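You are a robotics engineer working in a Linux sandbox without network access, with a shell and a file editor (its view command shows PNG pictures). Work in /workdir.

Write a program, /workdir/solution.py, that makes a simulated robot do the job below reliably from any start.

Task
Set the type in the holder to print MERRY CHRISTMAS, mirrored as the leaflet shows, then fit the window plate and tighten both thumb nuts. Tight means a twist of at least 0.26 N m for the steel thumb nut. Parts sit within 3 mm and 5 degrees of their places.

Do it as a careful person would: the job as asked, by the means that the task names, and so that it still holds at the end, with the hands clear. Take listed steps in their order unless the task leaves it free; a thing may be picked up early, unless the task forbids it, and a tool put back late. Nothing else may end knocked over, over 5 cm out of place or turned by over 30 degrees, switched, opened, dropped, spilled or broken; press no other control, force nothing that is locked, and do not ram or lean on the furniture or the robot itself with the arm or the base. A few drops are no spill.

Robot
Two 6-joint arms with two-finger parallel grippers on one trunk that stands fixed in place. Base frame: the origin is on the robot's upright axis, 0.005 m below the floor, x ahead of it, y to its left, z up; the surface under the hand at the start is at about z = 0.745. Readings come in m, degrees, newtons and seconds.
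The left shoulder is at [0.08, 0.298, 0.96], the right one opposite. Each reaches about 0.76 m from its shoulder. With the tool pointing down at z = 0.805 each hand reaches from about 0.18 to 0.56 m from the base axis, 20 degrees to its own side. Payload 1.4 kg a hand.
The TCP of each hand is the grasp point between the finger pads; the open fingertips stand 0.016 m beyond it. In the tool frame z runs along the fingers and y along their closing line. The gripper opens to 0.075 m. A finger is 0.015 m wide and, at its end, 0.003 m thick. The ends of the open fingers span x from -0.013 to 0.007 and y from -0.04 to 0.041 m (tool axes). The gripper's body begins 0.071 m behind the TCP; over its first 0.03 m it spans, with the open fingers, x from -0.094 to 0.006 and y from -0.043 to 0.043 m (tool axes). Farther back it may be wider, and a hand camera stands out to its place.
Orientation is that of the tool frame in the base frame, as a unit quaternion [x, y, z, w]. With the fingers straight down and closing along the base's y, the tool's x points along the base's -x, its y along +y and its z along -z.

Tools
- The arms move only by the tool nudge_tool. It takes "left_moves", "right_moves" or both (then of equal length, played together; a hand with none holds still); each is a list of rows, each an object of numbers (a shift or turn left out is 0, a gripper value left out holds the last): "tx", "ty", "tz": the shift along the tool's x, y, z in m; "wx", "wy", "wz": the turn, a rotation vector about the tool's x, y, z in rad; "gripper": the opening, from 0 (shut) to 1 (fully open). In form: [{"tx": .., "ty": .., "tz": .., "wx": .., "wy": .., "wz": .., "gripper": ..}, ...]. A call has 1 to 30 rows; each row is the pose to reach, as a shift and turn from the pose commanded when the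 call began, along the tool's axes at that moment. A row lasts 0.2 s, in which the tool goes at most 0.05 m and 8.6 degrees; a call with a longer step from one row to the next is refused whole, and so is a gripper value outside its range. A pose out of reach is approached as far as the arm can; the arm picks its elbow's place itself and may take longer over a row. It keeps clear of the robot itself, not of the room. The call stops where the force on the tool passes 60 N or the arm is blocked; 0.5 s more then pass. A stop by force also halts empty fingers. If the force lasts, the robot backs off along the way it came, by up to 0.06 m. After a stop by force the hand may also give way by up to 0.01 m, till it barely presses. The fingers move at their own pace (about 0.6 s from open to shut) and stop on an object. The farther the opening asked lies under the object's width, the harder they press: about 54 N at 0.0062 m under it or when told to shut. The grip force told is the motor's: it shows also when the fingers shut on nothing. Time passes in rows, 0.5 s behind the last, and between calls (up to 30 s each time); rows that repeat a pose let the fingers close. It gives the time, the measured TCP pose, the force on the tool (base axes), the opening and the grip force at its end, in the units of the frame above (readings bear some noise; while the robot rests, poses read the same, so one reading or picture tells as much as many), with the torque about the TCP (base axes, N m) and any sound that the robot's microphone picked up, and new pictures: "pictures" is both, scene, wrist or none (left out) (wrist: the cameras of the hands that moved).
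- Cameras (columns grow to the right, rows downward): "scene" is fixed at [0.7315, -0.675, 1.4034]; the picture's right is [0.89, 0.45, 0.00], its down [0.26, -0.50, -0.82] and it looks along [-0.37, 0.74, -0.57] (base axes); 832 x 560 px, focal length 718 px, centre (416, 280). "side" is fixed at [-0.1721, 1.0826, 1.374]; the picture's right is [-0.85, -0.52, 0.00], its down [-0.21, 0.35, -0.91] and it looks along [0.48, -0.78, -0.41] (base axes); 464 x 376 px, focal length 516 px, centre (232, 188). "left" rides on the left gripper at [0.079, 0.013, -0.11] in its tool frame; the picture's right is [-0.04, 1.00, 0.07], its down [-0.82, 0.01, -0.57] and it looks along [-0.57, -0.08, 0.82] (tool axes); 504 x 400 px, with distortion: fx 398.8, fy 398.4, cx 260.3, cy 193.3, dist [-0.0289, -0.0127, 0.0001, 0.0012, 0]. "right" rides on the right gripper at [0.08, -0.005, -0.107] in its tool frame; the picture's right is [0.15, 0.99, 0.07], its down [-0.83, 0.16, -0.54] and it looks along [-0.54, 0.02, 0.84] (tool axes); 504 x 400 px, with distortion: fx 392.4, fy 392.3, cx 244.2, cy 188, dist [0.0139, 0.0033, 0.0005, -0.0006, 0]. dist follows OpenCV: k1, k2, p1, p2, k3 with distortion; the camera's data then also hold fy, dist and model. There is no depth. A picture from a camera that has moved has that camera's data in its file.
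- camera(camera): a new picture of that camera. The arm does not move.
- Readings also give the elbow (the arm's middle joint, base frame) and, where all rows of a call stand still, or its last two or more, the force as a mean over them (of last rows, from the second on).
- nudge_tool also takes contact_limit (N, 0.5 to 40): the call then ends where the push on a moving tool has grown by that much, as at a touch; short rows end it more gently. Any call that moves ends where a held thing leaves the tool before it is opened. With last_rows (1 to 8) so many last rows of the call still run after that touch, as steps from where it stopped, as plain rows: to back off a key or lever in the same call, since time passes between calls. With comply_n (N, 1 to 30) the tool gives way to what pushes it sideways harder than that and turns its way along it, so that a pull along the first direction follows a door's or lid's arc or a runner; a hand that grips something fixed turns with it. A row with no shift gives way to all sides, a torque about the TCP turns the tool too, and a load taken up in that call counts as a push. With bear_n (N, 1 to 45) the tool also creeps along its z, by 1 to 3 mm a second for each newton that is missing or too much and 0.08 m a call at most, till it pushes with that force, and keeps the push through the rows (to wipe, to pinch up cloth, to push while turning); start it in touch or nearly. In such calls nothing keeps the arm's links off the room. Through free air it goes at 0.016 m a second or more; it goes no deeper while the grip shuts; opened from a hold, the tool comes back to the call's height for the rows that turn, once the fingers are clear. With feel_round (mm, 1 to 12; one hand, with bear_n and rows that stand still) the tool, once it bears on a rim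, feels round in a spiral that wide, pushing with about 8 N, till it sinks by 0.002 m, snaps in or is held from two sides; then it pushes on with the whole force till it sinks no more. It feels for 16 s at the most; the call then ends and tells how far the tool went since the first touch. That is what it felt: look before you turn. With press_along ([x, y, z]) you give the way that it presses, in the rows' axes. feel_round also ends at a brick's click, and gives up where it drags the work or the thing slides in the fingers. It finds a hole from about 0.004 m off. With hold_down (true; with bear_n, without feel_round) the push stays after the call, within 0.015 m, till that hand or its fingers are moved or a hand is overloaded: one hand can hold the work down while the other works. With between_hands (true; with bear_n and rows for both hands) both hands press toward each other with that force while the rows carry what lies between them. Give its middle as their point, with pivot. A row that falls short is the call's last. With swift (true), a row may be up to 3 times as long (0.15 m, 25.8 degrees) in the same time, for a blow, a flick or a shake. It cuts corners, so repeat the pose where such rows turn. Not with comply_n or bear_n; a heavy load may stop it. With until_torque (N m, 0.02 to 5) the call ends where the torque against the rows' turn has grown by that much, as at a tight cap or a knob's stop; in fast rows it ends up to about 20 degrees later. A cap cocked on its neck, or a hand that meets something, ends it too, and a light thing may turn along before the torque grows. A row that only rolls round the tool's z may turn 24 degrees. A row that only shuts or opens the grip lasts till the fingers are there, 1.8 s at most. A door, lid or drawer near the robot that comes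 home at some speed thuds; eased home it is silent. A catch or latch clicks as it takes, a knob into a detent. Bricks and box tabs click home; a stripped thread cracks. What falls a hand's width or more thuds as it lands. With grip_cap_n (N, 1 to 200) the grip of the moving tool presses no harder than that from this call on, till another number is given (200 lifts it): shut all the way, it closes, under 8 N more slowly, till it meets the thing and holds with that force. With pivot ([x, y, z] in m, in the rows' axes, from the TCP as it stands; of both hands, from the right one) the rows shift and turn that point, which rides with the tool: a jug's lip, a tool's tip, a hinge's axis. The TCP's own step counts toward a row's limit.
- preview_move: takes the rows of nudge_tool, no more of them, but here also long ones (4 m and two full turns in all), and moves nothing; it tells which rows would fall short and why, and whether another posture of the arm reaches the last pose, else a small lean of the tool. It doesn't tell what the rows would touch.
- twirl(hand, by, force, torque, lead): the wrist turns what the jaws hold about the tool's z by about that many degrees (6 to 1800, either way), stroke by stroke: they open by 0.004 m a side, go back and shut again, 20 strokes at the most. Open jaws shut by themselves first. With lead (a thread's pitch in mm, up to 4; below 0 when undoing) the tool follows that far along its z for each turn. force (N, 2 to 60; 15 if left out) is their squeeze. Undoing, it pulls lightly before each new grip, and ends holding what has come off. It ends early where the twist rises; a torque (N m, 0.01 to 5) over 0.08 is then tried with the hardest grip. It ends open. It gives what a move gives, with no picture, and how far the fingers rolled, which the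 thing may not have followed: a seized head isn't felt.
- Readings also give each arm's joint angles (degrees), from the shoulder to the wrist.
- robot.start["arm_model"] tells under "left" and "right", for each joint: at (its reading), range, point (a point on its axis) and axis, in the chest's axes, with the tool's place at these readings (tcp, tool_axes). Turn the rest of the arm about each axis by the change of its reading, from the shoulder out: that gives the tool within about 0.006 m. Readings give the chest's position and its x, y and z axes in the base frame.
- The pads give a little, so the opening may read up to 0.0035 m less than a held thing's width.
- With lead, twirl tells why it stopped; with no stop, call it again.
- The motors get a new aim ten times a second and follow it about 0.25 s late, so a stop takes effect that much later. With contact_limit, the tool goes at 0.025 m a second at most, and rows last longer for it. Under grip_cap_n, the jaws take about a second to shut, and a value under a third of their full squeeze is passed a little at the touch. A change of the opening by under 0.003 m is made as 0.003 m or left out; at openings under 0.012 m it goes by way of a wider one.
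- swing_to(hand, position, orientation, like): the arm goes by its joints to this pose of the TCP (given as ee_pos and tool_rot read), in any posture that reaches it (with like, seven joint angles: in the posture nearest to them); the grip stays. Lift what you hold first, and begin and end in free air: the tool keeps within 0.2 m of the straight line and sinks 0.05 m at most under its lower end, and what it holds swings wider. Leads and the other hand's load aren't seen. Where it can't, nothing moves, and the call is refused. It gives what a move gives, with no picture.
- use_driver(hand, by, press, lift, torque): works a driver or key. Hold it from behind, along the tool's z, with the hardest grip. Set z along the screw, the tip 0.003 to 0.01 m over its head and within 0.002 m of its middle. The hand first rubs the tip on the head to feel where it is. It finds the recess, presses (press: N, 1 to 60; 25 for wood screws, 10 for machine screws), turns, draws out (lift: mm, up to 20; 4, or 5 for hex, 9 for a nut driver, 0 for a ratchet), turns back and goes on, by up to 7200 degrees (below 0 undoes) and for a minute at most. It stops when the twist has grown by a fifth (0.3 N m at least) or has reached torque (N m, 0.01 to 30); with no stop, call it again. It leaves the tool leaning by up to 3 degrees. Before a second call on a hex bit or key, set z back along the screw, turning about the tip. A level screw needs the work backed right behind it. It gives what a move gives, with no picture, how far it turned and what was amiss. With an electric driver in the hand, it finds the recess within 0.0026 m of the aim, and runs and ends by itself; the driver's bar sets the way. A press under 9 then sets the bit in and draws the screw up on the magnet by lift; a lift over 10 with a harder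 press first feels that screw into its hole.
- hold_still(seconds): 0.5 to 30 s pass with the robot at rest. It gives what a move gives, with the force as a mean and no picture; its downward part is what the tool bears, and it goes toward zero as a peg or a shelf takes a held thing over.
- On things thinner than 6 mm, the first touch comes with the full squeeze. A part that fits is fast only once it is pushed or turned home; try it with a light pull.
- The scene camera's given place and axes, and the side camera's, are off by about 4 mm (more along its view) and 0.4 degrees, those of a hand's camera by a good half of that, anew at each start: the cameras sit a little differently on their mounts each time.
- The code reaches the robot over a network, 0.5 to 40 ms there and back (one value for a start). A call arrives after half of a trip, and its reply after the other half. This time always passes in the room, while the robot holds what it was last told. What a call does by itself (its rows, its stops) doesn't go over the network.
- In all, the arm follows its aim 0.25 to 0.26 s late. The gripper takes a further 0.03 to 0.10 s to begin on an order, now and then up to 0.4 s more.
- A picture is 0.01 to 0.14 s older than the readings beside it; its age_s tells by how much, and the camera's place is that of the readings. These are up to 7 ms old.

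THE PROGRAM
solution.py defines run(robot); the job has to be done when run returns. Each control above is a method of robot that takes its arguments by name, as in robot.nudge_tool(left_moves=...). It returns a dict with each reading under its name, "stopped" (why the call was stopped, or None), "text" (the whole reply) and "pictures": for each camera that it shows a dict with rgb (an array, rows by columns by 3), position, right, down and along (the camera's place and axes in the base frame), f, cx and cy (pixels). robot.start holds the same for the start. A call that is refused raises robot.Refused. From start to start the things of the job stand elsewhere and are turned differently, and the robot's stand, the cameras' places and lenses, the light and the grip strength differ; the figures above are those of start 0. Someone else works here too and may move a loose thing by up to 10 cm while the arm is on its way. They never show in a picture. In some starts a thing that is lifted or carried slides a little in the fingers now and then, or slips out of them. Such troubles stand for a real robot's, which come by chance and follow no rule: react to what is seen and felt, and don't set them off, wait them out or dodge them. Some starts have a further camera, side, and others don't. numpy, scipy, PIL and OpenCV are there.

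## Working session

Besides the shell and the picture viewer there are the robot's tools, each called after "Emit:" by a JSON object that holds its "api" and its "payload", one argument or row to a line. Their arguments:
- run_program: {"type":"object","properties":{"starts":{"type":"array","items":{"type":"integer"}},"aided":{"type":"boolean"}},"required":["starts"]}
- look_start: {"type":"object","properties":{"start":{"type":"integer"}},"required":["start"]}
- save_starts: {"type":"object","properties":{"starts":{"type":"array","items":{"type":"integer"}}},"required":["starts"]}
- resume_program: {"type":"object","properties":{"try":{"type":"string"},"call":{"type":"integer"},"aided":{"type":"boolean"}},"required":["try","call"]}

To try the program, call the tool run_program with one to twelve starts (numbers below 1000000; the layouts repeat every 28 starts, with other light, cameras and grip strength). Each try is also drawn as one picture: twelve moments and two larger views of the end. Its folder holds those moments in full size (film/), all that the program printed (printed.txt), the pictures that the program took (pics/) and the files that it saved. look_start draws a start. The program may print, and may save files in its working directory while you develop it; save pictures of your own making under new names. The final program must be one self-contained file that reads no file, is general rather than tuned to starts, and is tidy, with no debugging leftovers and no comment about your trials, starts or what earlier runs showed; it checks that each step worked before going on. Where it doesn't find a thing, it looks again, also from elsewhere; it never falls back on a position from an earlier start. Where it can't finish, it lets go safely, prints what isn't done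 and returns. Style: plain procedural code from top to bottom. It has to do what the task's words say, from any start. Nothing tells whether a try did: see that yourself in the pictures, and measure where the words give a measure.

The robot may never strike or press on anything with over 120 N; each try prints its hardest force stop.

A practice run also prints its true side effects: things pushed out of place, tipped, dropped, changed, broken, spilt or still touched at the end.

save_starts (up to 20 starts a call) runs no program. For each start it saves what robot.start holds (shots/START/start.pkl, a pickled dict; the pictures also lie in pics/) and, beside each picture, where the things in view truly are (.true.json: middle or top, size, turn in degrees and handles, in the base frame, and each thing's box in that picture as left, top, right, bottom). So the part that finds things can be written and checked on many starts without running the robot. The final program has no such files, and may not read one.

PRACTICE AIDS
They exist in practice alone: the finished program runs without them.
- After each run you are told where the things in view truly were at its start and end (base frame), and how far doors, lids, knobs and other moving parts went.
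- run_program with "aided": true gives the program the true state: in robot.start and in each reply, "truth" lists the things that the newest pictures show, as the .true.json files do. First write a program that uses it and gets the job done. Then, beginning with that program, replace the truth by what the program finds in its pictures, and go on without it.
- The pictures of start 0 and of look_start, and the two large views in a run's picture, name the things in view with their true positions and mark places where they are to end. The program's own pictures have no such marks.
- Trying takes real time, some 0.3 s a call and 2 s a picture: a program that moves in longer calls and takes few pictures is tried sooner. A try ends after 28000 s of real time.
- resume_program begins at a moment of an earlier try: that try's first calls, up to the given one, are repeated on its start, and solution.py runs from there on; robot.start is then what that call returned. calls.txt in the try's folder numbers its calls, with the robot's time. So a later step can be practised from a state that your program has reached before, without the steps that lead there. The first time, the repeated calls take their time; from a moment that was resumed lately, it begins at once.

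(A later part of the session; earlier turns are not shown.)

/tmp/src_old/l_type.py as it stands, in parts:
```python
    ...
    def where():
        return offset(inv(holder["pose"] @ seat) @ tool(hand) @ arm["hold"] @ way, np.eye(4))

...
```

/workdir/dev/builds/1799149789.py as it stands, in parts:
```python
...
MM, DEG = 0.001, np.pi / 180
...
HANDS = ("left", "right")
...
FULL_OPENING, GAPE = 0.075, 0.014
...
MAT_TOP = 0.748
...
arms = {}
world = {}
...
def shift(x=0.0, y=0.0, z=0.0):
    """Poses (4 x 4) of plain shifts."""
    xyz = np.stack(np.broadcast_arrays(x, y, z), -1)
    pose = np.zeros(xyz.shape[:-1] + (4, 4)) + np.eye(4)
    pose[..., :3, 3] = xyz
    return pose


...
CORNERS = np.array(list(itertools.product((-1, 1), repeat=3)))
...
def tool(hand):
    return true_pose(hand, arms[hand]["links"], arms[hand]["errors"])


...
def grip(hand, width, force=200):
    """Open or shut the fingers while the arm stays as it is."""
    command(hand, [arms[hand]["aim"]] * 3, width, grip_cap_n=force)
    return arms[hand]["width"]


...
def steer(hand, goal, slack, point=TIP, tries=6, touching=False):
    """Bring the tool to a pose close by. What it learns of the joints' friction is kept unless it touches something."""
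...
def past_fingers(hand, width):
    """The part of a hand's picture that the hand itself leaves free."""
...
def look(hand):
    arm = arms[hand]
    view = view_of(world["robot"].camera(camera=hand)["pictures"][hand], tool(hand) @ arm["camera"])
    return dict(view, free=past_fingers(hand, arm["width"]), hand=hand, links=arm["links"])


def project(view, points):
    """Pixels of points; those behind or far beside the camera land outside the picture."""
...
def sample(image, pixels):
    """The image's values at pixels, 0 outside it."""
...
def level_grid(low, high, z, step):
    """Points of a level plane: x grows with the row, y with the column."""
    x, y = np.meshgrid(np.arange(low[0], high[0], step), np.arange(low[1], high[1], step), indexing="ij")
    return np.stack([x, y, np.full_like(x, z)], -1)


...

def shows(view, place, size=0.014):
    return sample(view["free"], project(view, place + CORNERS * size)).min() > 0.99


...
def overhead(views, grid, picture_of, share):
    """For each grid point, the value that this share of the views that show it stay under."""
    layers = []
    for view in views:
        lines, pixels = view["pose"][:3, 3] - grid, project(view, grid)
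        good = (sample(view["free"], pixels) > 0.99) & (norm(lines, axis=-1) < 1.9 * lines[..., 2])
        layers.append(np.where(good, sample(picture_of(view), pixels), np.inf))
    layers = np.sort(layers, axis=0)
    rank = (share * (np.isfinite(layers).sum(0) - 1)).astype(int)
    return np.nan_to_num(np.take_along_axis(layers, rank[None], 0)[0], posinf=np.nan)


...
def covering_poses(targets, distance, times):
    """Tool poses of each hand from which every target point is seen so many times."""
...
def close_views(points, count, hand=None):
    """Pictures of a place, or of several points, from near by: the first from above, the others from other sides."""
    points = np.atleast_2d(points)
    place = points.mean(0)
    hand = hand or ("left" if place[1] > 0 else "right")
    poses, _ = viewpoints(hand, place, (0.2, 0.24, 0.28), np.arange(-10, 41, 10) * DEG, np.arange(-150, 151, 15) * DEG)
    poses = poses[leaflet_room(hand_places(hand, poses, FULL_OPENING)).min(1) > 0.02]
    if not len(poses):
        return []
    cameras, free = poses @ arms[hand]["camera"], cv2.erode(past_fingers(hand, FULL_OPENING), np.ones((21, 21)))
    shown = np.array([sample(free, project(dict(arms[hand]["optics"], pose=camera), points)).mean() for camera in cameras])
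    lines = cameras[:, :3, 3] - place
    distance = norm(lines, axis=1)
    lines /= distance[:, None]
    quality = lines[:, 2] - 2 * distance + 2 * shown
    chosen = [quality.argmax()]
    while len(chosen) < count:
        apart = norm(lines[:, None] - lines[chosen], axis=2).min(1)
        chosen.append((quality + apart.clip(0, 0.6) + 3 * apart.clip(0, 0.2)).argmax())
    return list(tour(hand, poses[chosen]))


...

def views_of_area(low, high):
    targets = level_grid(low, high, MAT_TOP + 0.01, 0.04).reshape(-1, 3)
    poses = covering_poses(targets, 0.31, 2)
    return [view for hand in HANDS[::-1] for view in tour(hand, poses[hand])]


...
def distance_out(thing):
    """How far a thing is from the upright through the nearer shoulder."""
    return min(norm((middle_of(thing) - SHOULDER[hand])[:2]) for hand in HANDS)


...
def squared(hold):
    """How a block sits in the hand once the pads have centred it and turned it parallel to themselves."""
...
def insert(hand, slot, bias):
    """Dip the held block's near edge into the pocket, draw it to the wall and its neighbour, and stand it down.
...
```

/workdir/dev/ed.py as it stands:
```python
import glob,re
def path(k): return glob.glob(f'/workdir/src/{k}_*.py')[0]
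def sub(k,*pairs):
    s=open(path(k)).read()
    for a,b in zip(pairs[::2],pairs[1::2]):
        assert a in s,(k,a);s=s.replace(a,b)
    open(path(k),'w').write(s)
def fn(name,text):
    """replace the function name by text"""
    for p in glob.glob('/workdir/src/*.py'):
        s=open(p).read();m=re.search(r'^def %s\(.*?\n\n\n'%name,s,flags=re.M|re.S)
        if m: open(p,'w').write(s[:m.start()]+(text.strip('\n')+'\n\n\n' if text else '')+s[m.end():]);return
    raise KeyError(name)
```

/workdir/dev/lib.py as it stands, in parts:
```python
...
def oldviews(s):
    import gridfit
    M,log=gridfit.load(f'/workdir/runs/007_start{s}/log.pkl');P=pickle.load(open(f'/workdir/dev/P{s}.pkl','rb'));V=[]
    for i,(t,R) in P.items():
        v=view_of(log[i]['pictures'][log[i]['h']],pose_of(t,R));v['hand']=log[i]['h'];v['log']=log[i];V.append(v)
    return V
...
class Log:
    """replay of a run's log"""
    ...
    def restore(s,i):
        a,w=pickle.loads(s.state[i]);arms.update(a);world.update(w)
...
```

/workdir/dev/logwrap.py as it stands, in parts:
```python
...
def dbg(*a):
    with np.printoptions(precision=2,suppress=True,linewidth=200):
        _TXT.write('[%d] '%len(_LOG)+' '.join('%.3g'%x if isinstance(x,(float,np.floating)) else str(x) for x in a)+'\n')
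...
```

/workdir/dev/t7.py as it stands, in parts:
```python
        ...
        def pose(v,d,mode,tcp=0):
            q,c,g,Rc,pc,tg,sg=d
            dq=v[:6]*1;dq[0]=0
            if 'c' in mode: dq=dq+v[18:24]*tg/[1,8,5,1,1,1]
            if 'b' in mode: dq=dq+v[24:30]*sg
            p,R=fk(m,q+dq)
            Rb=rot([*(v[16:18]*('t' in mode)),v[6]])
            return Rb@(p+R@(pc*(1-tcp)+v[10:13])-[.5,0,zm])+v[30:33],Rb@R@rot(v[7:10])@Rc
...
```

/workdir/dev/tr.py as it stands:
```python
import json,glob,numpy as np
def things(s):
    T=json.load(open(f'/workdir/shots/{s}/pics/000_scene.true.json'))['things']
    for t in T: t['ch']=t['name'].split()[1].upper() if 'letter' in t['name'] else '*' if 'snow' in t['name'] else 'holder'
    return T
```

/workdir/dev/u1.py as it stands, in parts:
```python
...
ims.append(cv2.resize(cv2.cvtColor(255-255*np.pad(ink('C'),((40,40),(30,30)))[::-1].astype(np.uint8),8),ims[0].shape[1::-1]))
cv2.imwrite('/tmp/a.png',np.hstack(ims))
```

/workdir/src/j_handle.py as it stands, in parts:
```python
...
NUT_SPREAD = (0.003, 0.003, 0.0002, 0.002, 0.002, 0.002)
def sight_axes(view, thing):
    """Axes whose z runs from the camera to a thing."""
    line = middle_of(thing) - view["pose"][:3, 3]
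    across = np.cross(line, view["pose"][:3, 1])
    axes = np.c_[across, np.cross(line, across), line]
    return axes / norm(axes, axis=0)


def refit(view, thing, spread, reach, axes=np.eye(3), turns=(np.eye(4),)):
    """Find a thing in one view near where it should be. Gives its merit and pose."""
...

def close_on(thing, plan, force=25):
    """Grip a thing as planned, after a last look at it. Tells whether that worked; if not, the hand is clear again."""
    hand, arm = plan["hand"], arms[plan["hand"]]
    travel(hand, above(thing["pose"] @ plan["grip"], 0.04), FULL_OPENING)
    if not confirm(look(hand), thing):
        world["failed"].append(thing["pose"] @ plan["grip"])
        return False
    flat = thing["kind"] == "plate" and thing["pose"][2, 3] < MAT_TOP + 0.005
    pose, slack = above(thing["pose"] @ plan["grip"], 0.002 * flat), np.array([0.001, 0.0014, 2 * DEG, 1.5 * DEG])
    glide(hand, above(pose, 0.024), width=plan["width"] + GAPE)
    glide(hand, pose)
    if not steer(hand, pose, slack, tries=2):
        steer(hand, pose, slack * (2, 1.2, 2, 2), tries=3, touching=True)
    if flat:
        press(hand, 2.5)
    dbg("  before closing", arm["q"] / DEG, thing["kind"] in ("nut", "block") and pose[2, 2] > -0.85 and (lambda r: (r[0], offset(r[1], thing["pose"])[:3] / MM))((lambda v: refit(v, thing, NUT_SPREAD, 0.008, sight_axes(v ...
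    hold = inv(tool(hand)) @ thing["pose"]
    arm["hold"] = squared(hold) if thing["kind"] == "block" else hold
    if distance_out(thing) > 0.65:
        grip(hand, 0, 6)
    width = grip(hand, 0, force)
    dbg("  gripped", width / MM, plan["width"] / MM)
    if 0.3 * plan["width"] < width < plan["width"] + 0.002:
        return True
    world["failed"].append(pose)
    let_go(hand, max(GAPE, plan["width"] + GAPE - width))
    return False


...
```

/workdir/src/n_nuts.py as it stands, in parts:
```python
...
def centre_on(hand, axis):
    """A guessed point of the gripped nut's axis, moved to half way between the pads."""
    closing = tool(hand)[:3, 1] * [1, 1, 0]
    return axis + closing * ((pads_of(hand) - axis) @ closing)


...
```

```bash
cd /workdir/dev; cat > /tmp/e.py <<'E'
import sys;sys.path.insert(0,'/workdir/dev')
from ed import *
sub('g','''def shows(view, place, size=0.014):
    return sample(view["free"], project(view, place + CORNERS * size)).min() > 0.99
''','''def visible(view, points):
    """Which points on the table are in a view, and behind neither the hand nor the robot's pedestal."""
    lines = view["pose"][:3, 3] - points
    share = np.minimum((0.88 - points[..., 2]) / lines[..., 2], 1)
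    return (sample(view["free"], project(view, points)) > 0.99) & (points[..., 0] + share * lines[..., 0] > 0.162)


def shows(view, place, size=0.014):
    return visible(view, place + CORNERS * size).all()
''','''        lines, pixels = view["pose"][:3, 3] - grid, project(view, grid)
        good = (sample(view["free"], pixels) > 0.99) & (norm(lines, axis=-1) < 1.9 * lines[..., 2])
        layers.append(np.where(good, sample(picture_of(view), pixels), np.inf))
''','''        lines = view["pose"][:3, 3] - grid
        good = visible(view, grid) & (norm(lines, axis=-1) < 1.9 * lines[..., 2])
        layers.append(np.where(good, sample(picture_of(view), project(view, grid)), np.inf))
''')
sub('h','''                shown = (sample(free, project(dict(arm["optics"], pose=camera), targets)) > 0.99) \\
''','''                shown = visible(dict(arm["optics"], pose=camera, free=free), targets) \\
''','''    shown = np.array([sample(free, project(dict(arms[hand]["optics"], pose=camera), points)).mean() for camera in cameras])
''','''    shown = np.array([visible(dict(arms[hand]["optics"], pose=camera, free=free), points).mean() for camera in cameras])
''')
E
python /tmp/e.py
cat > w1.py <<'E'
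from lib import *
import lib
ims=[]
for run in ('048_start139','048_start84','048_start90','048_start112'):
  L=Log(run);L.restore(min(L.state))
  targets=level_grid((0.18,-0.52),(world['back']+0.03,0.521),MAT_TOP+0.01,0.04).reshape(-1,3)
  t=time.time();P=covering_poses(targets,0.31,2);print([len(p) for p in P.values()],time.time()-t)
  g=level_grid((0.15,-0.6),(0.85,0.6),MAT_TOP+0.012,0.002);cnt=0
  for h in HANDS:
    for p in P[h]:
        v=dict(arms[h]['optics'],pose=p@arms[h]['camera'],free=cv2.erode(past_fingers(h,FULL_OPENING),np.ones((21,21))))
        l=v['pose'][:3,3]-g;cnt=cnt+(visible(v,g)&(norm(l,axis=-1)<1.9*l[...,2]))
  im=np.repeat((cnt*50).clip(0,255)[...,None],3,2);im[cnt==0]=(0,0,255);im[25]=(0,255,0)
  ims.append(im[::-1,::-1].astype(np.uint8))
cv2.imwrite('/tmp/a.png',np.vstack([np.hstack(ims[:2]),np.hstack(ims[2:])]))
E
python w1.py
```

```text
[16, 17] 0.4400062561035156
[16, 14] 0.45545220375061035
[17, 15] 0.5106828212738037
[16, 19] 0.503014087677002
```

View /tmp/a.png

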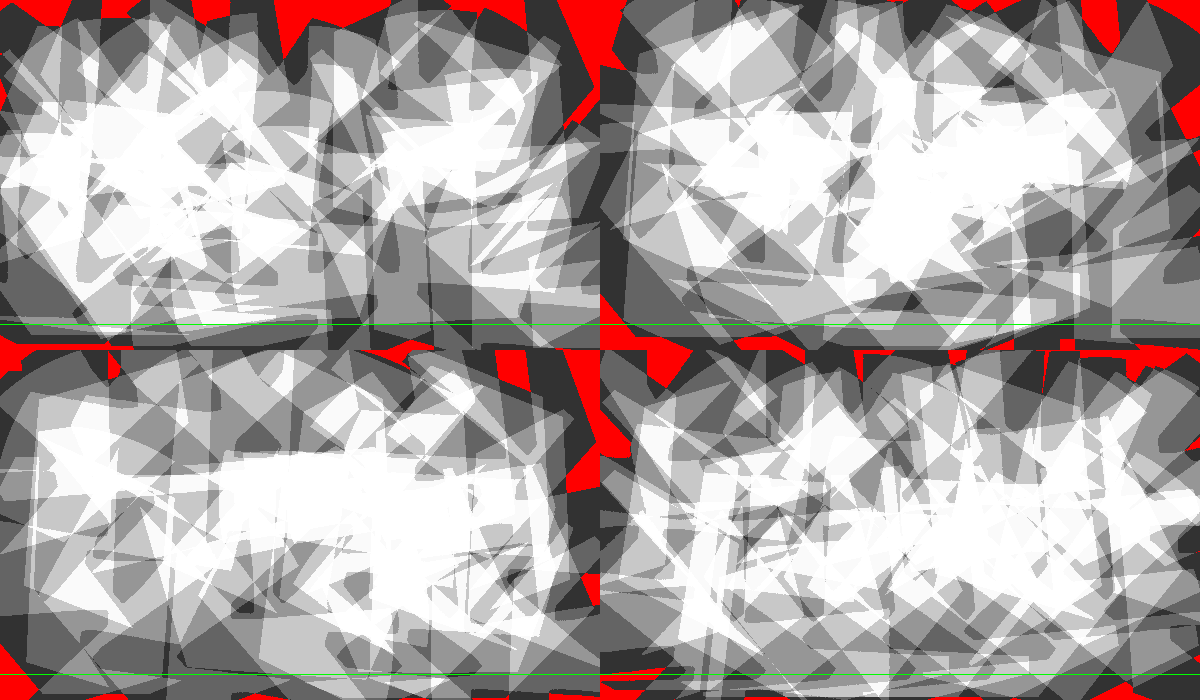

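```bash
cd /workdir/dev; cat > /tmp/e.py <<'E'
import sys;sys.path.insert(0,'/workdir/dev')
from ed import *
sub('h','''def views_of_area(low, high):
''','''def views_of_area(low, high):
    """Pictures of the table between two corners; after each miss they are taken from other, nearer places."""
''','covering_poses(targets, 0.31, 2)','covering_poses(targets, 0.31 - 0.015 * world["searches"], 2)')
E
python /tmp/e.py; grep -v "steer" ../runs/048_start112/dbg.txt | grep -A12 "TAKE nut" | cut -c1-200 | head -40; grep -h "before closing" ../runs/048_*/dbg.txt | grep -v False | sed 's/.*(np.float64//' | cut -c1-100
```

```text
[241] TAKE nut None [741.75 -82.94 754.74] right 2.97 to [320. -60. 740.] lean 56
[243]   confirm nut 0.515 [ 1.67 -2.67  1.84 -0.01  0.03 -0.  ]
[251]   before closing [ 16.91  83.66 -60.09 -86.17   2.3   -1.8 ] (np.float64(0.4547626586428371), array([ 3.03, -6.53,  0.15]))
[253]   gripped 23.9 25.1
[255] STOPPED stopped in row 8 (right hand): the held thing left the tool; the commanded pose is now the measured one
[255] SAID nudge_tool {'heard': 'thud', 'stopped in row 8 (right hand)': 'the held thing left the tool; the commanded pose is now the measured one'}
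[255]   again
[263]    nut 0.238
[263]    standing 0 None
[263]    lying [0.23 0.22 0.27]
[263]   inspected [656.58 -34.04 760.  ] None
[279]   busy [0.21]
[279]    standing 0 None
--
[305] TAKE nut None [671.53   6.69 754.35] right -0.431 to [ 440. -360.  740.] lean 49
[308]   confirm nut 0.771 [ 3.49 -5.34  1.04  0.04  0.    0.  ]
[313]   before closing [ 26.2   76.44 -49.7  -81.08  -0.1   -4.3 ] (np.float64(0.6689969464439246), array([ 0.52, -0.86,  0.58]))
[315]   gripped 23.9 25.1
[318]   held 0.464 [-0.79  0.37  0.01 -0.    0.05  0.  ]
[322]   confirm nut 0.71 [ 1.48 -1.69  2.41  0.02 -0.02  0.  ]
[322] MARK shunted
[324] sight 0.223 [ 15.44 -61.84   9.05  -2.31   2.92  -4.45]
[336] sight 0.728 [ 1.47 -0.1   0.43  0.01  0.06 -0.76]
(0.5070095704554813), array([0.29, 0.35, 0.04]))
(0.5496668030525618), array([-0.52, -1.06, -0.34]))
(0.41927332811633594), array([ 0.19, -0.9 ,  0.54]))
(0.4547626586428371), array([ 3.03, -6.53,  0.15]))
(0.6689969464439246), array([ 0.52, -0.86,  0.58]))
(0.469476594256299), array([ 0.6 , -1.5 ,  1.63]))
(0.5166847257156654), array([ 0.44, -0.82, -0.49]))
(0.13560261597504486), array([0.29, 5.17, 6.26]))
(0.41045274975497803), array([-0.41,  0.22, -1.79]))
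(0.41340787070138113), array([ 1.79, -3.08,  8.16]))
(0.5725616362036728), array([-0.22, -0.62, -2.05]))
(0.5573643092350857), array([-0.15, -0.44,  0.15]))
(0.564674878097071), array([0.31, 0.33, 0.27]))
(0.5921586299479731), array([0.14, 0.3 , 1.95]))
(0.5902598766570396), array([0.75, 0.76, 0.38]))
(0.6011069084796867), array([-0.13, -0.51, -0.92]))
(0.46278339678661407), array([ 0.35, -1.5 ,  0.68]))
(0.43082058068477747), array([0.44, 0.46, 3.28]))
(0.3980486541686643), array([-0.21,  0.81, -0.32]))
(0.6370488996428203), array([ 0.65,  2.09, -0.16]))
(0.47604399172621215), array([-1.43, -4.6 , -0.32]))
```

```bash
cd /workdir/dev; cat > /tmp/e.py <<'E'
import sys,re;sys.path.insert(0,'/workdir/dev')
from ed import *
s=open('/workdir/src/j_handle.py').read()
line=[l for l in s.splitlines(True) if 'before closing' in l][0]
sub('j',line+'''    hold = inv(tool(hand)) @ thing["pose"]
    arm["hold"] = squared(hold) if thing["kind"] == "block" else hold
    if distance_out(thing) > 0.65:
        grip(hand, 0, 6)
''','''    far = thing["kind"] in ("block", "nut") and distance_out(thing) > 0.65
    if far:
        centre_on(hand, thing, pose)
    hold = inv(tool(hand)) @ thing["pose"]
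    arm["hold"] = squared(hold) if thing["kind"] == "block" else hold
    if far:
        grip(hand, 0, 6)
''','''def close_on(thing''','''def centre_on(hand, thing, pose):
    """A stretched arm strays sideways: look at the thing between the open fingers, and bring it midway."""
    view = look(hand)
    score, seen = refit(view, thing, NUT_SPREAD, 0.008, sight_axes(view, thing))
    aside = (seen - thing["pose"])[:3, 3] @ pose[:3, 1]
    dbg("  centre", score, aside / MM)
    if score > 0.38 and abs(aside) > 0.0025:
        thing["pose"] = shift(*aside * pose[:3, 1]) @ thing["pose"]
        steer(hand, pose @ shift(0, aside), (0.0015, 0.0017, 4 * DEG, 3 * DEG), tries=2, touching=True)


def close_on(thing''')
E
python /tmp/e.py; cd ..; cat src/m_plate.py src/n_nuts.py; cat dev/r2.py; python dev/build.py dev/r2.py
```

```text
# ---------------------------------------------------------------- fitting the plate

def edge_grip(plate, x, y, closing, pitch, width, depth=0.0005):
    """A grip on two upright edges of the plate, with the fingers' ends so far below its lower face."""
    unit, height = world["unit"], 0.004 * np.cos(pitch) + 0.006 * abs(np.sin(pitch))
    return plate["pose"] @ grip_pose((x * unit, y * unit, height - depth), closing, pitch), width * unit, abs(pitch)


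def tab_grips(plate, end):
    """Grips across a tab, with the camera beyond its end."""
    return [edge_grip(plate, end * STUD_X, 0, (0, -end, 0), pitch * DEG, 34, 0.003) for pitch in (-8, 10, 20, 30)]


def bar_grips(plate):
    """Grips on the middle bar, a little toward the camera so that it sees where a window ends."""
    return [edge_grip(plate, (0.047 / world["unit"] - 64) * side, 0, (0, side, 0), pitch * DEG, 20.6)
            for pitch in (10, 20, 0, 30, 40, -10, -20, -30) for side in (1, -1)]


def corner_grips(plate):
    """Grips on a corner, with one finger in a window."""
    return [edge_grip(plate, end * (window + 97.5) / 2, y, (side, 0, 0), pitch * DEG, 97.5 - window, 0.003)
            for y, window in ((-24.4, 81.5), (24.4, 64)) for end in (1, -1) for side in (1, -1) for pitch in range(16, 57, 4)]


def beneath_plate():
    """What the plate may be lying on."""
    return [world["holder"]] + seated_things() + things_of("battens")


def plate_room(plate, pose):
    """The plate's clearance at a pose."""
    points = apply(pose, level_grid((-140, -50), (141, 51), 2, 20.0).reshape(-1, 3) * world["unit"])
    return clearance(points, [plate]) if in_work_area(points).all() and points[:, 0].min() > 0.22 else -1


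def over_type():
    """The pose in which the plate is held just above the type."""
    return above(world["holder"]["pose"], 25 * world["unit"])


def plate_stages(plate):
    """Free, level places for the plate, and their costs: low where a hand can take it by its bar to the holder."""
    spots = level_grid((0.3, -0.45), (0.61, 0.451), 0, 0.03).reshape(-1, 3)
    spots[:, 2] = floor_at(spots)
    poses = (shift(*spots.T)[:, None] @ spin(2, heading(world["mat"]) + np.arange(0, 360, 15) * DEG)).reshape(-1, 4, 4)
    core, rim = (off_mat((CORNERS * size * world["unit"]) @ np.swapaxes(poses[:, :3, :3], 1, 2) + poses[:, None, :3, 3])
                 for size in ((60, 25, 0), (140, 50, 0)))
    poses = poses[(core.max(1) < 0) | (rim.min(1) > 0) & (core.min(1) > 0.025)]
    costs = np.full(len(poses), np.inf)
    for hand, (pose, _, cost) in itertools.product(HANDS, bar_grips(plate)[:6]):
        own = inv(plate["pose"]) @ pose
        costs = np.minimum(costs, cost + min(2 * strain(hand, over_type() @ own), 8) + 3 * strain(hand, poses @ own))
    good = [k for k in np.flatnonzero(np.isfinite(costs)) if plate_room(plate, poses[k]) > 0.008]
    return poses[good], costs[good]


def see_window_end(hand, view):
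    """Correct the hold along the plate's bar, of which its long edges tell nothing, by where the short window ends."""
    plate, unit = world["plate"], world["unit"]
    end = np.sign(apply(inv(plate["pose"]), view["pose"][:3, 3])[0])
    strip = level_grid((44, 13), (84, 30), PLATE_THICKNESS, 0.25) * [end, 1, 1] * unit
    pixels = project(view, apply(plate["pose"], [strip, strip * [1, 0.25, 1]]))
    (window, bar), shown = redness(sample(view["rgb"], pixels)), sample(view["free"], pixels).prod(0)
    contrast = (np.abs(window - bar) * shown).mean(1)
    last = np.flatnonzero(contrast >= 0.4 * contrast[:40].mean())[-1]
    dbg("  window end", (strip[last, 0, 0] - end * 64 * unit) / MM, contrast[:40].mean(), contrast[last + 6:].max(initial=0))
    if last < len(strip) - 12 and shown[last + 3].mean() > 0.8:
        plate["pose"] = plate["pose"] @ shift(strip[last, 0, 0] - end * 64 * unit)
        arms[hand]["hold"] = inv(tool(hand)) @ plate["pose"]


def lay_plate(hand):
    """Hold the plate close over the type, its holes above the studs, and let it slide down. Tells whether it did."""
    carry(hand, above(over_type(), 0.018))
    for height, reach in ((29, 0.01), (26, 0.003), (25, 0.003)):
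        view = see_held(hand)
        if not (view and confirm(view, world["holder"], reach)):
            return False
        see_window_end(hand, view)
        dbg("  plate over", offset(over_holder(hand), np.eye(4)) / np.repeat((MM, DEG), 3))
        line_up(hand, shift(0, 0, height * world["unit"]), (0.0004, 0.0015, 0.8 * DEG, 0.15 * DEG))
    let_go(hand, 0.005)
    return True


def hole_miss(hand):
    """How far the plate's hole at a hand's side is from the foot of its stud, in the holder's axes."""
    hole = stud_place(-SIDE[hand], 0)
    return apply(inv(world["holder"]["pose"]) @ world["plate"]["pose"], hole) - hole


def plate_is_laid():
    return all(norm(hole_miss(hand)[:2]) < 0.025 for hand in HANDS)


def ease_plate(hand):
    """Lift the plate's end at the hand's side a little, and lower it again with its hole over the stud."""
    holder, plate, unit, end = world["holder"], world["plate"], world["unit"], -SIDE[hand]
    hole, far = stud_place(end, 0), hole_miss(OTHER[hand])
    aims = [(0.3, 0), (1.8, 0), (0.3, 1.4), (0.3, -1.4), (-1.3, 0), (3.3, 0), (-2.8, 0)]

    def at(outward, across, up):
        tilt, yaw = np.array([far[2] - up * unit, across * MM - far[1]]) / (2 * hole[0])
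        return shift(*hole + [end * outward * MM, across * MM, up * unit]) @ spin(2, yaw) @ spin(1, tilt) @ shift(*-hole)

    def hover(aim):
        rise_to(hand, 26 * unit, hole)
        view = see_held(hand)
        if view:
            confirm(view, holder, 0.006)
        if arms[hand]["held"]:
            line_up(hand, at(*aim, 24), (0.0005, 0.0012, 1 * DEG, 0.3 * DEG), hole, tries=5, touching=True)
        return bool(arms[hand]["held"])

    plan = plan_move(plate, tab_grips(plate, end), plate["pose"][None], hands=[hand], ignored=[holder] + seated_things())
    work_with(hand)
    dbg("EASE", hand, hole_miss(hand) / MM, far / MM)
    if plan and close_on(plate, plan):
        arms[hand]["held"] = plate
        for aim in aims if abs(far[1]) < 0.003 else ():
            if not hover(aim) or sinks(hand, at(*aim, 11), hole):
                break
        else:
            hover(aims[0])
        let_go(hand)


def inspect_plate():
    """Look how the plate lies. Tells whether it is on the holder, be it down or still on top of studs or type."""
    holder, plate, trials = world["holder"], world["plate"], []
    seat = inv(holder["pose"]) @ plate["pose"]
    seat = shift(*seat[:2, 3]) @ spin(2, heading(seat))
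    plate["pose"] = above(holder["pose"] @ seat, 0.01)
    view = see_holder()
    for up, tilt in ((0, 0), (16.5, 0), (22, 0), (9, 4.3), (9, -4.3)):
        plate["pose"] = above(holder["pose"] @ seat, up * world["unit"]) @ spin(1, tilt * DEG)
        trials.append(refit(view, plate, (0.005, 0.005, 0.0001, 0.001, 0.001, 0.05), 0.016))
    score, plate["pose"] = max(trials, key=lambda trial: trial[0])
    dbg("  PLATE", np.array([trial[0] for trial in trials]), offset(inv(holder["pose"]) @ plate["pose"], np.eye(4)) / np.repeat((MM, DEG), 3))
    return score > 0.4


def fit_plate():
    """Bring the plate within easy reach and the right way round, and lay it over the type."""
    plate = world["plate"]
    for count in range(20):
        if plate_is_laid():
            high = [hand for hand in HANDS if hole_miss(hand)[2] > 0.008 or norm(hole_miss(hand)[:2]) > 0.004]
            if not high:
                plate["seat"] = np.eye(4)
                inspect_type()
                true_up_type(0.0026)
                return
            ease_plate(high[count % len(high)])
        else:
            set_type()
            plan = plan_move(plate, bar_grips(plate), over_type()[None], ignored=beneath_plate())
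            if not plan and make_ready([plate]):
                continue
            if plan and not (take(plate, plan) and lay_plate(plan["hand"])) and set_aside(plan["hand"]):
                inspect_type()
                continue
        mark("plate")
        if not (plate_is_laid() and inspect_plate()):
            find_again(plate)
            if plate_is_laid():
                inspect_plate()
    raise Unfinished("the plate did not go on")


# ---------------------------------------------------------------- the thumb nuts

def upright_grips(nut):
    return [(grip_pose(nut["pose"][:3, 3] + [0, 0, 0.0055], spin(2, yaw * DEG)[:3, 1], 0), 2 * NUT_RADIUS * world["unit"], 0)
            for yaw in range(0, 360, 15)]


def nut_of(hand):
    """The nut on the stud at a hand's side, or None."""
    return next((thing for thing in seated_things() if thing.get("stud") == hand), None)


def on_stud(hand, height):
    """The point so many units above the holder on the axis of the stud at a hand's side."""
    return apply(world["holder"]["pose"], stud_place(-SIDE[hand], height))


def upright(tips, yaw):
    """Tool poses straight down with the fingers' ends round given points."""
    return shift(*np.transpose(tips)) @ spin(2, yaw) @ spin(1, np.pi) @ shift(*-PADS)


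def pads_of(hand):
    return apply(tool(hand), PADS)


def yaw_of(hand):
    return heading(tool(hand) @ spin(1, np.pi))


def stroke_ends(hand):
    """The yaws at which a clockwise stroke of up to 160 degrees round the hand's stud begins and ends."""
    yaws = np.arange(170, -171, -2) * DEG
    q, room = readings_for(hand, upright(on_stud(hand, NUT_HEIGHT), yaws))
    yaws = yaws[(room > 7 * DEG) & (body_room(hand, q) > 0.012)]
    if len(yaws) < 45:
        raise Unfinished("a stud is out of reach")
    middle, half = (yaws[0] + yaws[-1]) / 2, min((yaws[0] - yaws[-1]) / 2, 80 * DEG)
    return middle + half, middle - half


def roll_to(hand, tips, yaw):
    """Turn the upright hand about its own axis while the fingers' ends go to a point."""
    start, first = pads_of(hand), yaw_of(hand)
    shares = ramp(abs(yaw - first) / (7.2 * DEG))
    path = upright(start + np.minimum(4 * shares, 1)[:, None] * (tips - start), first + shares * (yaw - first))
    follow(hand, readings_for(hand, path)[0])


def start_nut(hand):
    """Slip the held nut over the stud and give it a first turn. Tells whether it did.

    The nut first touches the plate, which tells how high it is."""
    holder, nut, arm, unit = world["holder"], arms[hand]["held"], arms[hand], world["unit"]
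    tip, corner = stud_place(-SIDE[hand], STUD_HEIGHT), np.array([-86 * SIDE[hand], 24, PLATE_THICKNESS]) * unit

    def at(place, x, y, up):
        yaw = heading(spin(1, np.pi) @ arm["hold"]) - heading(holder["pose"]) - 25 * DEG * SIDE[hand]
        return shift(*place + np.array([x, y, up]) * MM) @ spin(2, yaw)

    def sees_holder(reach, level):
        return arm["held"] and confirm(see_held(hand) or look(hand), holder, reach, level)

    if not (carry(hand, holder["pose"] @ at(corner, 0, 0, 30)) and sees_holder(0.01, False)):
        return False
    line_up(hand, at(corner, 0, 0, 20), (0.0015, 0.003, 1 * DEG, 3 * DEG), tries=2)
    sinks(hand, at(corner, 0, 0, -7))
    gap = over_holder(hand)[2, 3] - corner[2]
    if gap > 0.009:
        del world["plate"]["seat"]
        return False
    arm["hold"] = above(arm["hold"], gap)
    rise_to(hand, tip[2] + 0.007)
    line_up(hand, at(tip, 0, 0, 6), (0.003, 0.002, 1 * DEG, 3 * DEG), tries=2)
    for x, y in [(0, 0)] + circle(1.5, 6)[::2] + circle(1.5, 6)[1::2] + circle(3, 8):
        if not sees_holder(0.004, True):
            return False
        line_up(hand, at(tip, x, y, 2.5), (0.0006, 0.001, 1 * DEG, 3 * DEG), tries=4)
        sinks(hand, at(tip, x, y, -8))
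        if arm["held"] and over_holder(hand)[2, 3] < tip[2] - 0.003:
            roll_to(hand, pads_of(hand) - [0, 0, 0.004], stroke_ends(hand)[1])
            nut.update(stud=hand, seat=at(tip, 0, 0, -6), twists=[])
            let_go(hand)
            return True
        rise_to(hand, tip[2] + 0.004)
    return False


def place_nuts():
    """Start a nut on each stud."""
    holder = world["holder"]
    for count in range(24):
        hands, nuts = [hand for hand in HANDS if not nut_of(hand)], likeliest("nut")
        if not hands:
            return
        bring_holder_near()
        yaws = spin(2, np.arange(0, 360, 30) * DEG)
        plans = [(plan_move(nut, upright_grips(nut), shift(*on_stud(hand, STUD_HEIGHT)) @ yaws, 0, [hand], [holder]), nut)
                 for hand in hands for nut in nuts if nut["pose"][2, 2] > 0.995]
        plan, nut = min((one for one in plans if one[0]), key=lambda one: one[0]["cost"], default=(None, None))
        if plan and plan["cost"] < 1 + count / 6:
            hand = plan["hand"]
            known = take(nut, plan) and start_nut(hand) or set_aside(hand)
            see_holder()
            if not known:
                find_again(nut)
            if "seat" not in world["plate"]:
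                inspect_plate()
                fit_plate()
            mark("nut")
        elif not make_ready(nuts):
            find_all_again()
    raise Unfinished("the thumb nuts did not go on")


def open_round_nut(hand, gape=GAPE):
    grip(hand, 2 * NUT_RADIUS * world["unit"] + gape)


def hold_down(hand):
    """Press the fingers' ends on the plate, close beside the nut, so that the holder stays put."""
    open_round_nut(hand, 0.003)
    glide(hand, above(tool(hand), on_stud(hand, 0)[2] - pads_of(hand)[2]), 0.004)
    press(hand, 18)


def stand_on_plate(hand):
    """Bring the fingers down round the nut on the hand's stud. Tells whether they got to the plate."""
    yaw = -10 * DEG * SIDE[hand]
    travel(hand, upright(on_stud(hand, 45), yaw), FULL_OPENING)
    if not confirm(look(hand), world["holder"], 0.014):
        return False
    glide(hand, upright(on_stud(hand, 11), yaw), width=2 * NUT_RADIUS * world["unit"] + GAPE)
    steer(hand, upright(on_stud(hand, 9), yaw), (0.001, 0.002, 1.5 * DEG, 4 * DEG), PADS, tries=3)
    hold_down(hand)
    dbg("  standing", hand, (pads_of(hand) - on_stud(hand, PLATE_THICKNESS)) / MM)
    return pads_of(hand)[2] < on_stud(hand, PLATE_THICKNESS + 6)[2]


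def centre_on(hand, axis):
    """A guessed point of the gripped nut's axis, moved to half way between the pads."""
    closing = tool(hand)[:3, 1] * [1, 1, 0]
    return axis + closing * ((pads_of(hand) - axis) @ closing)


def grasp_nut(hand, axis, yaw):
    """Open the fingers, turn them to a yaw round a point of the nut's axis, and grip. Tells whether they hold the nut."""
    open_round_nut(hand)
    roll_to(hand, axis, yaw)
    steer(hand, upright(axis, yaw), (0.0015, 0.0013, 2 * DEG, 4 * DEG), PADS, tries=2, touching=True)
    return abs(grip(hand, 0) - 2 * NUT_RADIUS * world["unit"] + 0.001) < 0.003


def run_down(hand, axis):
    """Turn the gripped nut through a stroke, in parts, till it resists. Gives the axis as felt, and whether it did."""
    arm, height = arms[hand], pads_of(hand)[2] - 0.001
    for yaw in np.linspace(yaw_of(hand), stroke_ends(hand)[1], 5)[1:]:
        roll_to(hand, np.r_[axis[:2], height], yaw)
        dbg("  part", (arm["q"][5] - arm["aim"][5]) / DEG, arm["width"] / MM, (pads_of(hand) - axis) / MM, axis / MM, pads_of(OTHER[hand]) / MM)
        if arm["unsure"] or arm["q"][5] - arm["aim"][5] > -0.2 * DEG:
            return axis, True
        axis = centre_on(hand, axis)
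    return axis, False


def twist_home(hand):
    """Twist the gripped nut on, step by step, for as long as it resists. Gives the twist that it bore.

    The readings rise and fall as the knurls slip past the pads."""
    twists = [press(hand, 4, 0.65)]
    for _ in range(10):
        twists.append(press(hand, 4, 0.65))
        borne = sorted(twists[-5:])[-2]
        dbg("  twist", np.array(twists[-2:]), yaw_of(hand) / DEG, arms[hand]["width"] / MM, pads_of(hand) / MM, pads_of(OTHER[hand]) / MM)
        if max(twists[-2:]) < ROLL_FRICTION + 0.06 or borne > FIRM:
            break
    press(hand, 0)
    return borne


def is_tight(nut):
    """Whether the nut bore a firm twist in the last grip or, where the pads slip, enough of a twist in the last three."""
    twists = [0, 0, 0] + nut["twists"]
    return twists[-1] > FIRM or min(twists[-3:]) > TIGHT + ROLL_FRICTION


def screw_down(hand):
    """Tighten the nut that the hand stands over as far as it goes. Tells whether the hand then stands on the plate again."""
    nut, first = nut_of(hand), stroke_ends(hand)[0]
    press(hand, 1)
    axis, resists, hard_grips = pads_of(hand) + [0, 0, 0.004], is_tight(nut), 0
    for _ in range(28):
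        if arms[OTHER[hand]]["unsure"]:
            press(OTHER[hand], 18)
        for yaw in (first - 80 * DEG, first - 10 * DEG) if resists else [first]:
            if not grasp_nut(hand, axis, yaw):
                return False
            axis = centre_on(hand, axis)
        if resists:
            nut["twists"].append(twist_home(hand))
            resists = nut["twists"][-1] > ROLL_FRICTION + TIGHT / 2
            hard_grips += resists
            if is_tight(nut) or hard_grips > 5:
                open_round_nut(hand)
                roll_to(hand, axis, -10 * DEG * SIDE[hand])
                hold_down(hand)
                return True
        if not resists:
            axis, resists = run_down(hand, axis)
    return False


def nut_is_on(hand):
    """Look whether there is a nut on the hand's stud."""
    holder, shape = world["holder"], nut_of(hand)["shape"]
    shifts = (square_shifts(0.001, 0.0005)[:, None] + np.arange(-0.002, 0.015, 0.0005)[:, None] * UP).reshape(-1, 3)
    work_with(hand)
    for yaw in (0, -40 * DEG * SIDE[hand]):
        travel(hand, upright(on_stud(hand, 50), yaw), FULL_OPENING)
        view = look(hand)
        confirm(view, holder)
        scores = merits([view], shape, shift(*on_stud(hand, PLATE_THICKNESS)), shifts)
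        dbg("  NUT", hand, scores.max(), shifts[scores.argmax()] / MM)
        if scores.max() > 0.33:
            return True
    return False


def tighten_nuts():
    """Each hand tightens its nut while the other holds the holder down; then both nuts are tried once more."""
    for _ in range(5):
        place_nuts()
        work_with(HANDS[0])
        done = all(stand_on_plate(hand) for hand in HANDS) and all(screw_down(hand) for hand in 2 * HANDS)
        mark("screwed")
        for hand in HANDS:
            if pads_of(hand)[2] < on_stud(hand, 30)[2]:
                press(hand, 0)
                open_round_nut(hand)
                glide(hand, above(tool(hand), 0.045), 0.012)
        if done and all(is_tight(nut_of(hand)) for hand in HANDS):
            return
        see_holder()
        for hand in HANDS:
            if not nut_is_on(hand):
                find_again(nut_of(hand))
    raise Unfinished("a thumb nut is not tight")




def undo_test(signs=(-1,-1,-1,-1)):
    def on_wood(h):
        p=apply(world['holder']['pose'],np.array([-116*SIDE[h],-30,0])*world['unit']);yaw=heading(world['holder']['pose'])+np.pi/2
        travel(h,upright(p+[0,0,0.045],yaw),FULL_OPENING);confirm(look(h),world['holder'],0.014)
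        p=apply(world['holder']['pose'],np.array([-116*SIDE[h],-30,0])*world['unit'])
        glide(h,upright(p+[0,0,0.025],yaw),width=0.004);steer(h,upright(p+[0,0,0.02],yaw),(0.001,0.002,1.5*DEG,4*DEG),PADS,tries=3)
        glide(h,upright(p-[0,0,0.003],yaw),0.004);press(h,18)
    def off(h): press(h,0);glide(h,above(tool(h),0.045),0.012)
    work_with('left');see_holder()
    for h in HANDS:
        work_with(OTHER[h]);on_wood(OTHER[h]);stand_on_plate(h)
        press(h,1);axis=pads_of(h)+[0,0,0.0055];first,last=stroke_ends(h)
        for yaw in (last+150*DEG,last+80*DEG): grasp_nut(h,axis,yaw);axis=centre_on(h,axis)
        z=pads_of(h)[2]
        print('undo',h,*['%.2f'%-press(h,0,0.65*s) for s in signs],'w%.0f dz%.1f'%(arms[h]['width']/MM,(pads_of(h)[2]-z)/MM))
        press(h,0);open_round_nut(h);off(h);off(OTHER[h])
_job=run
def run(robot):
    _job(robot);mark('end')
    if all(nut_of(h) for h in HANDS):
        print([np.round(nut_of(h)['twists'],2).tolist() for h in HANDS])
        undo_test();clear_hands()
2730 lines
```

```bash
cd /workdir; sed -i 's/centre_on/straddle/' src/j_handle.py; python dev/build.py final; python dev/names.py; grep -h "^def " src/*.py | sed 's/(.*//' | sort | uniq -d; python dev/build.py dev/r2.py; df -h /workdir | tail -1
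```

```text
2620 lines
unused globals: ['run']
long lines: 0
2730 lines
/dev/vda        252G   17G   65G  21% /
```

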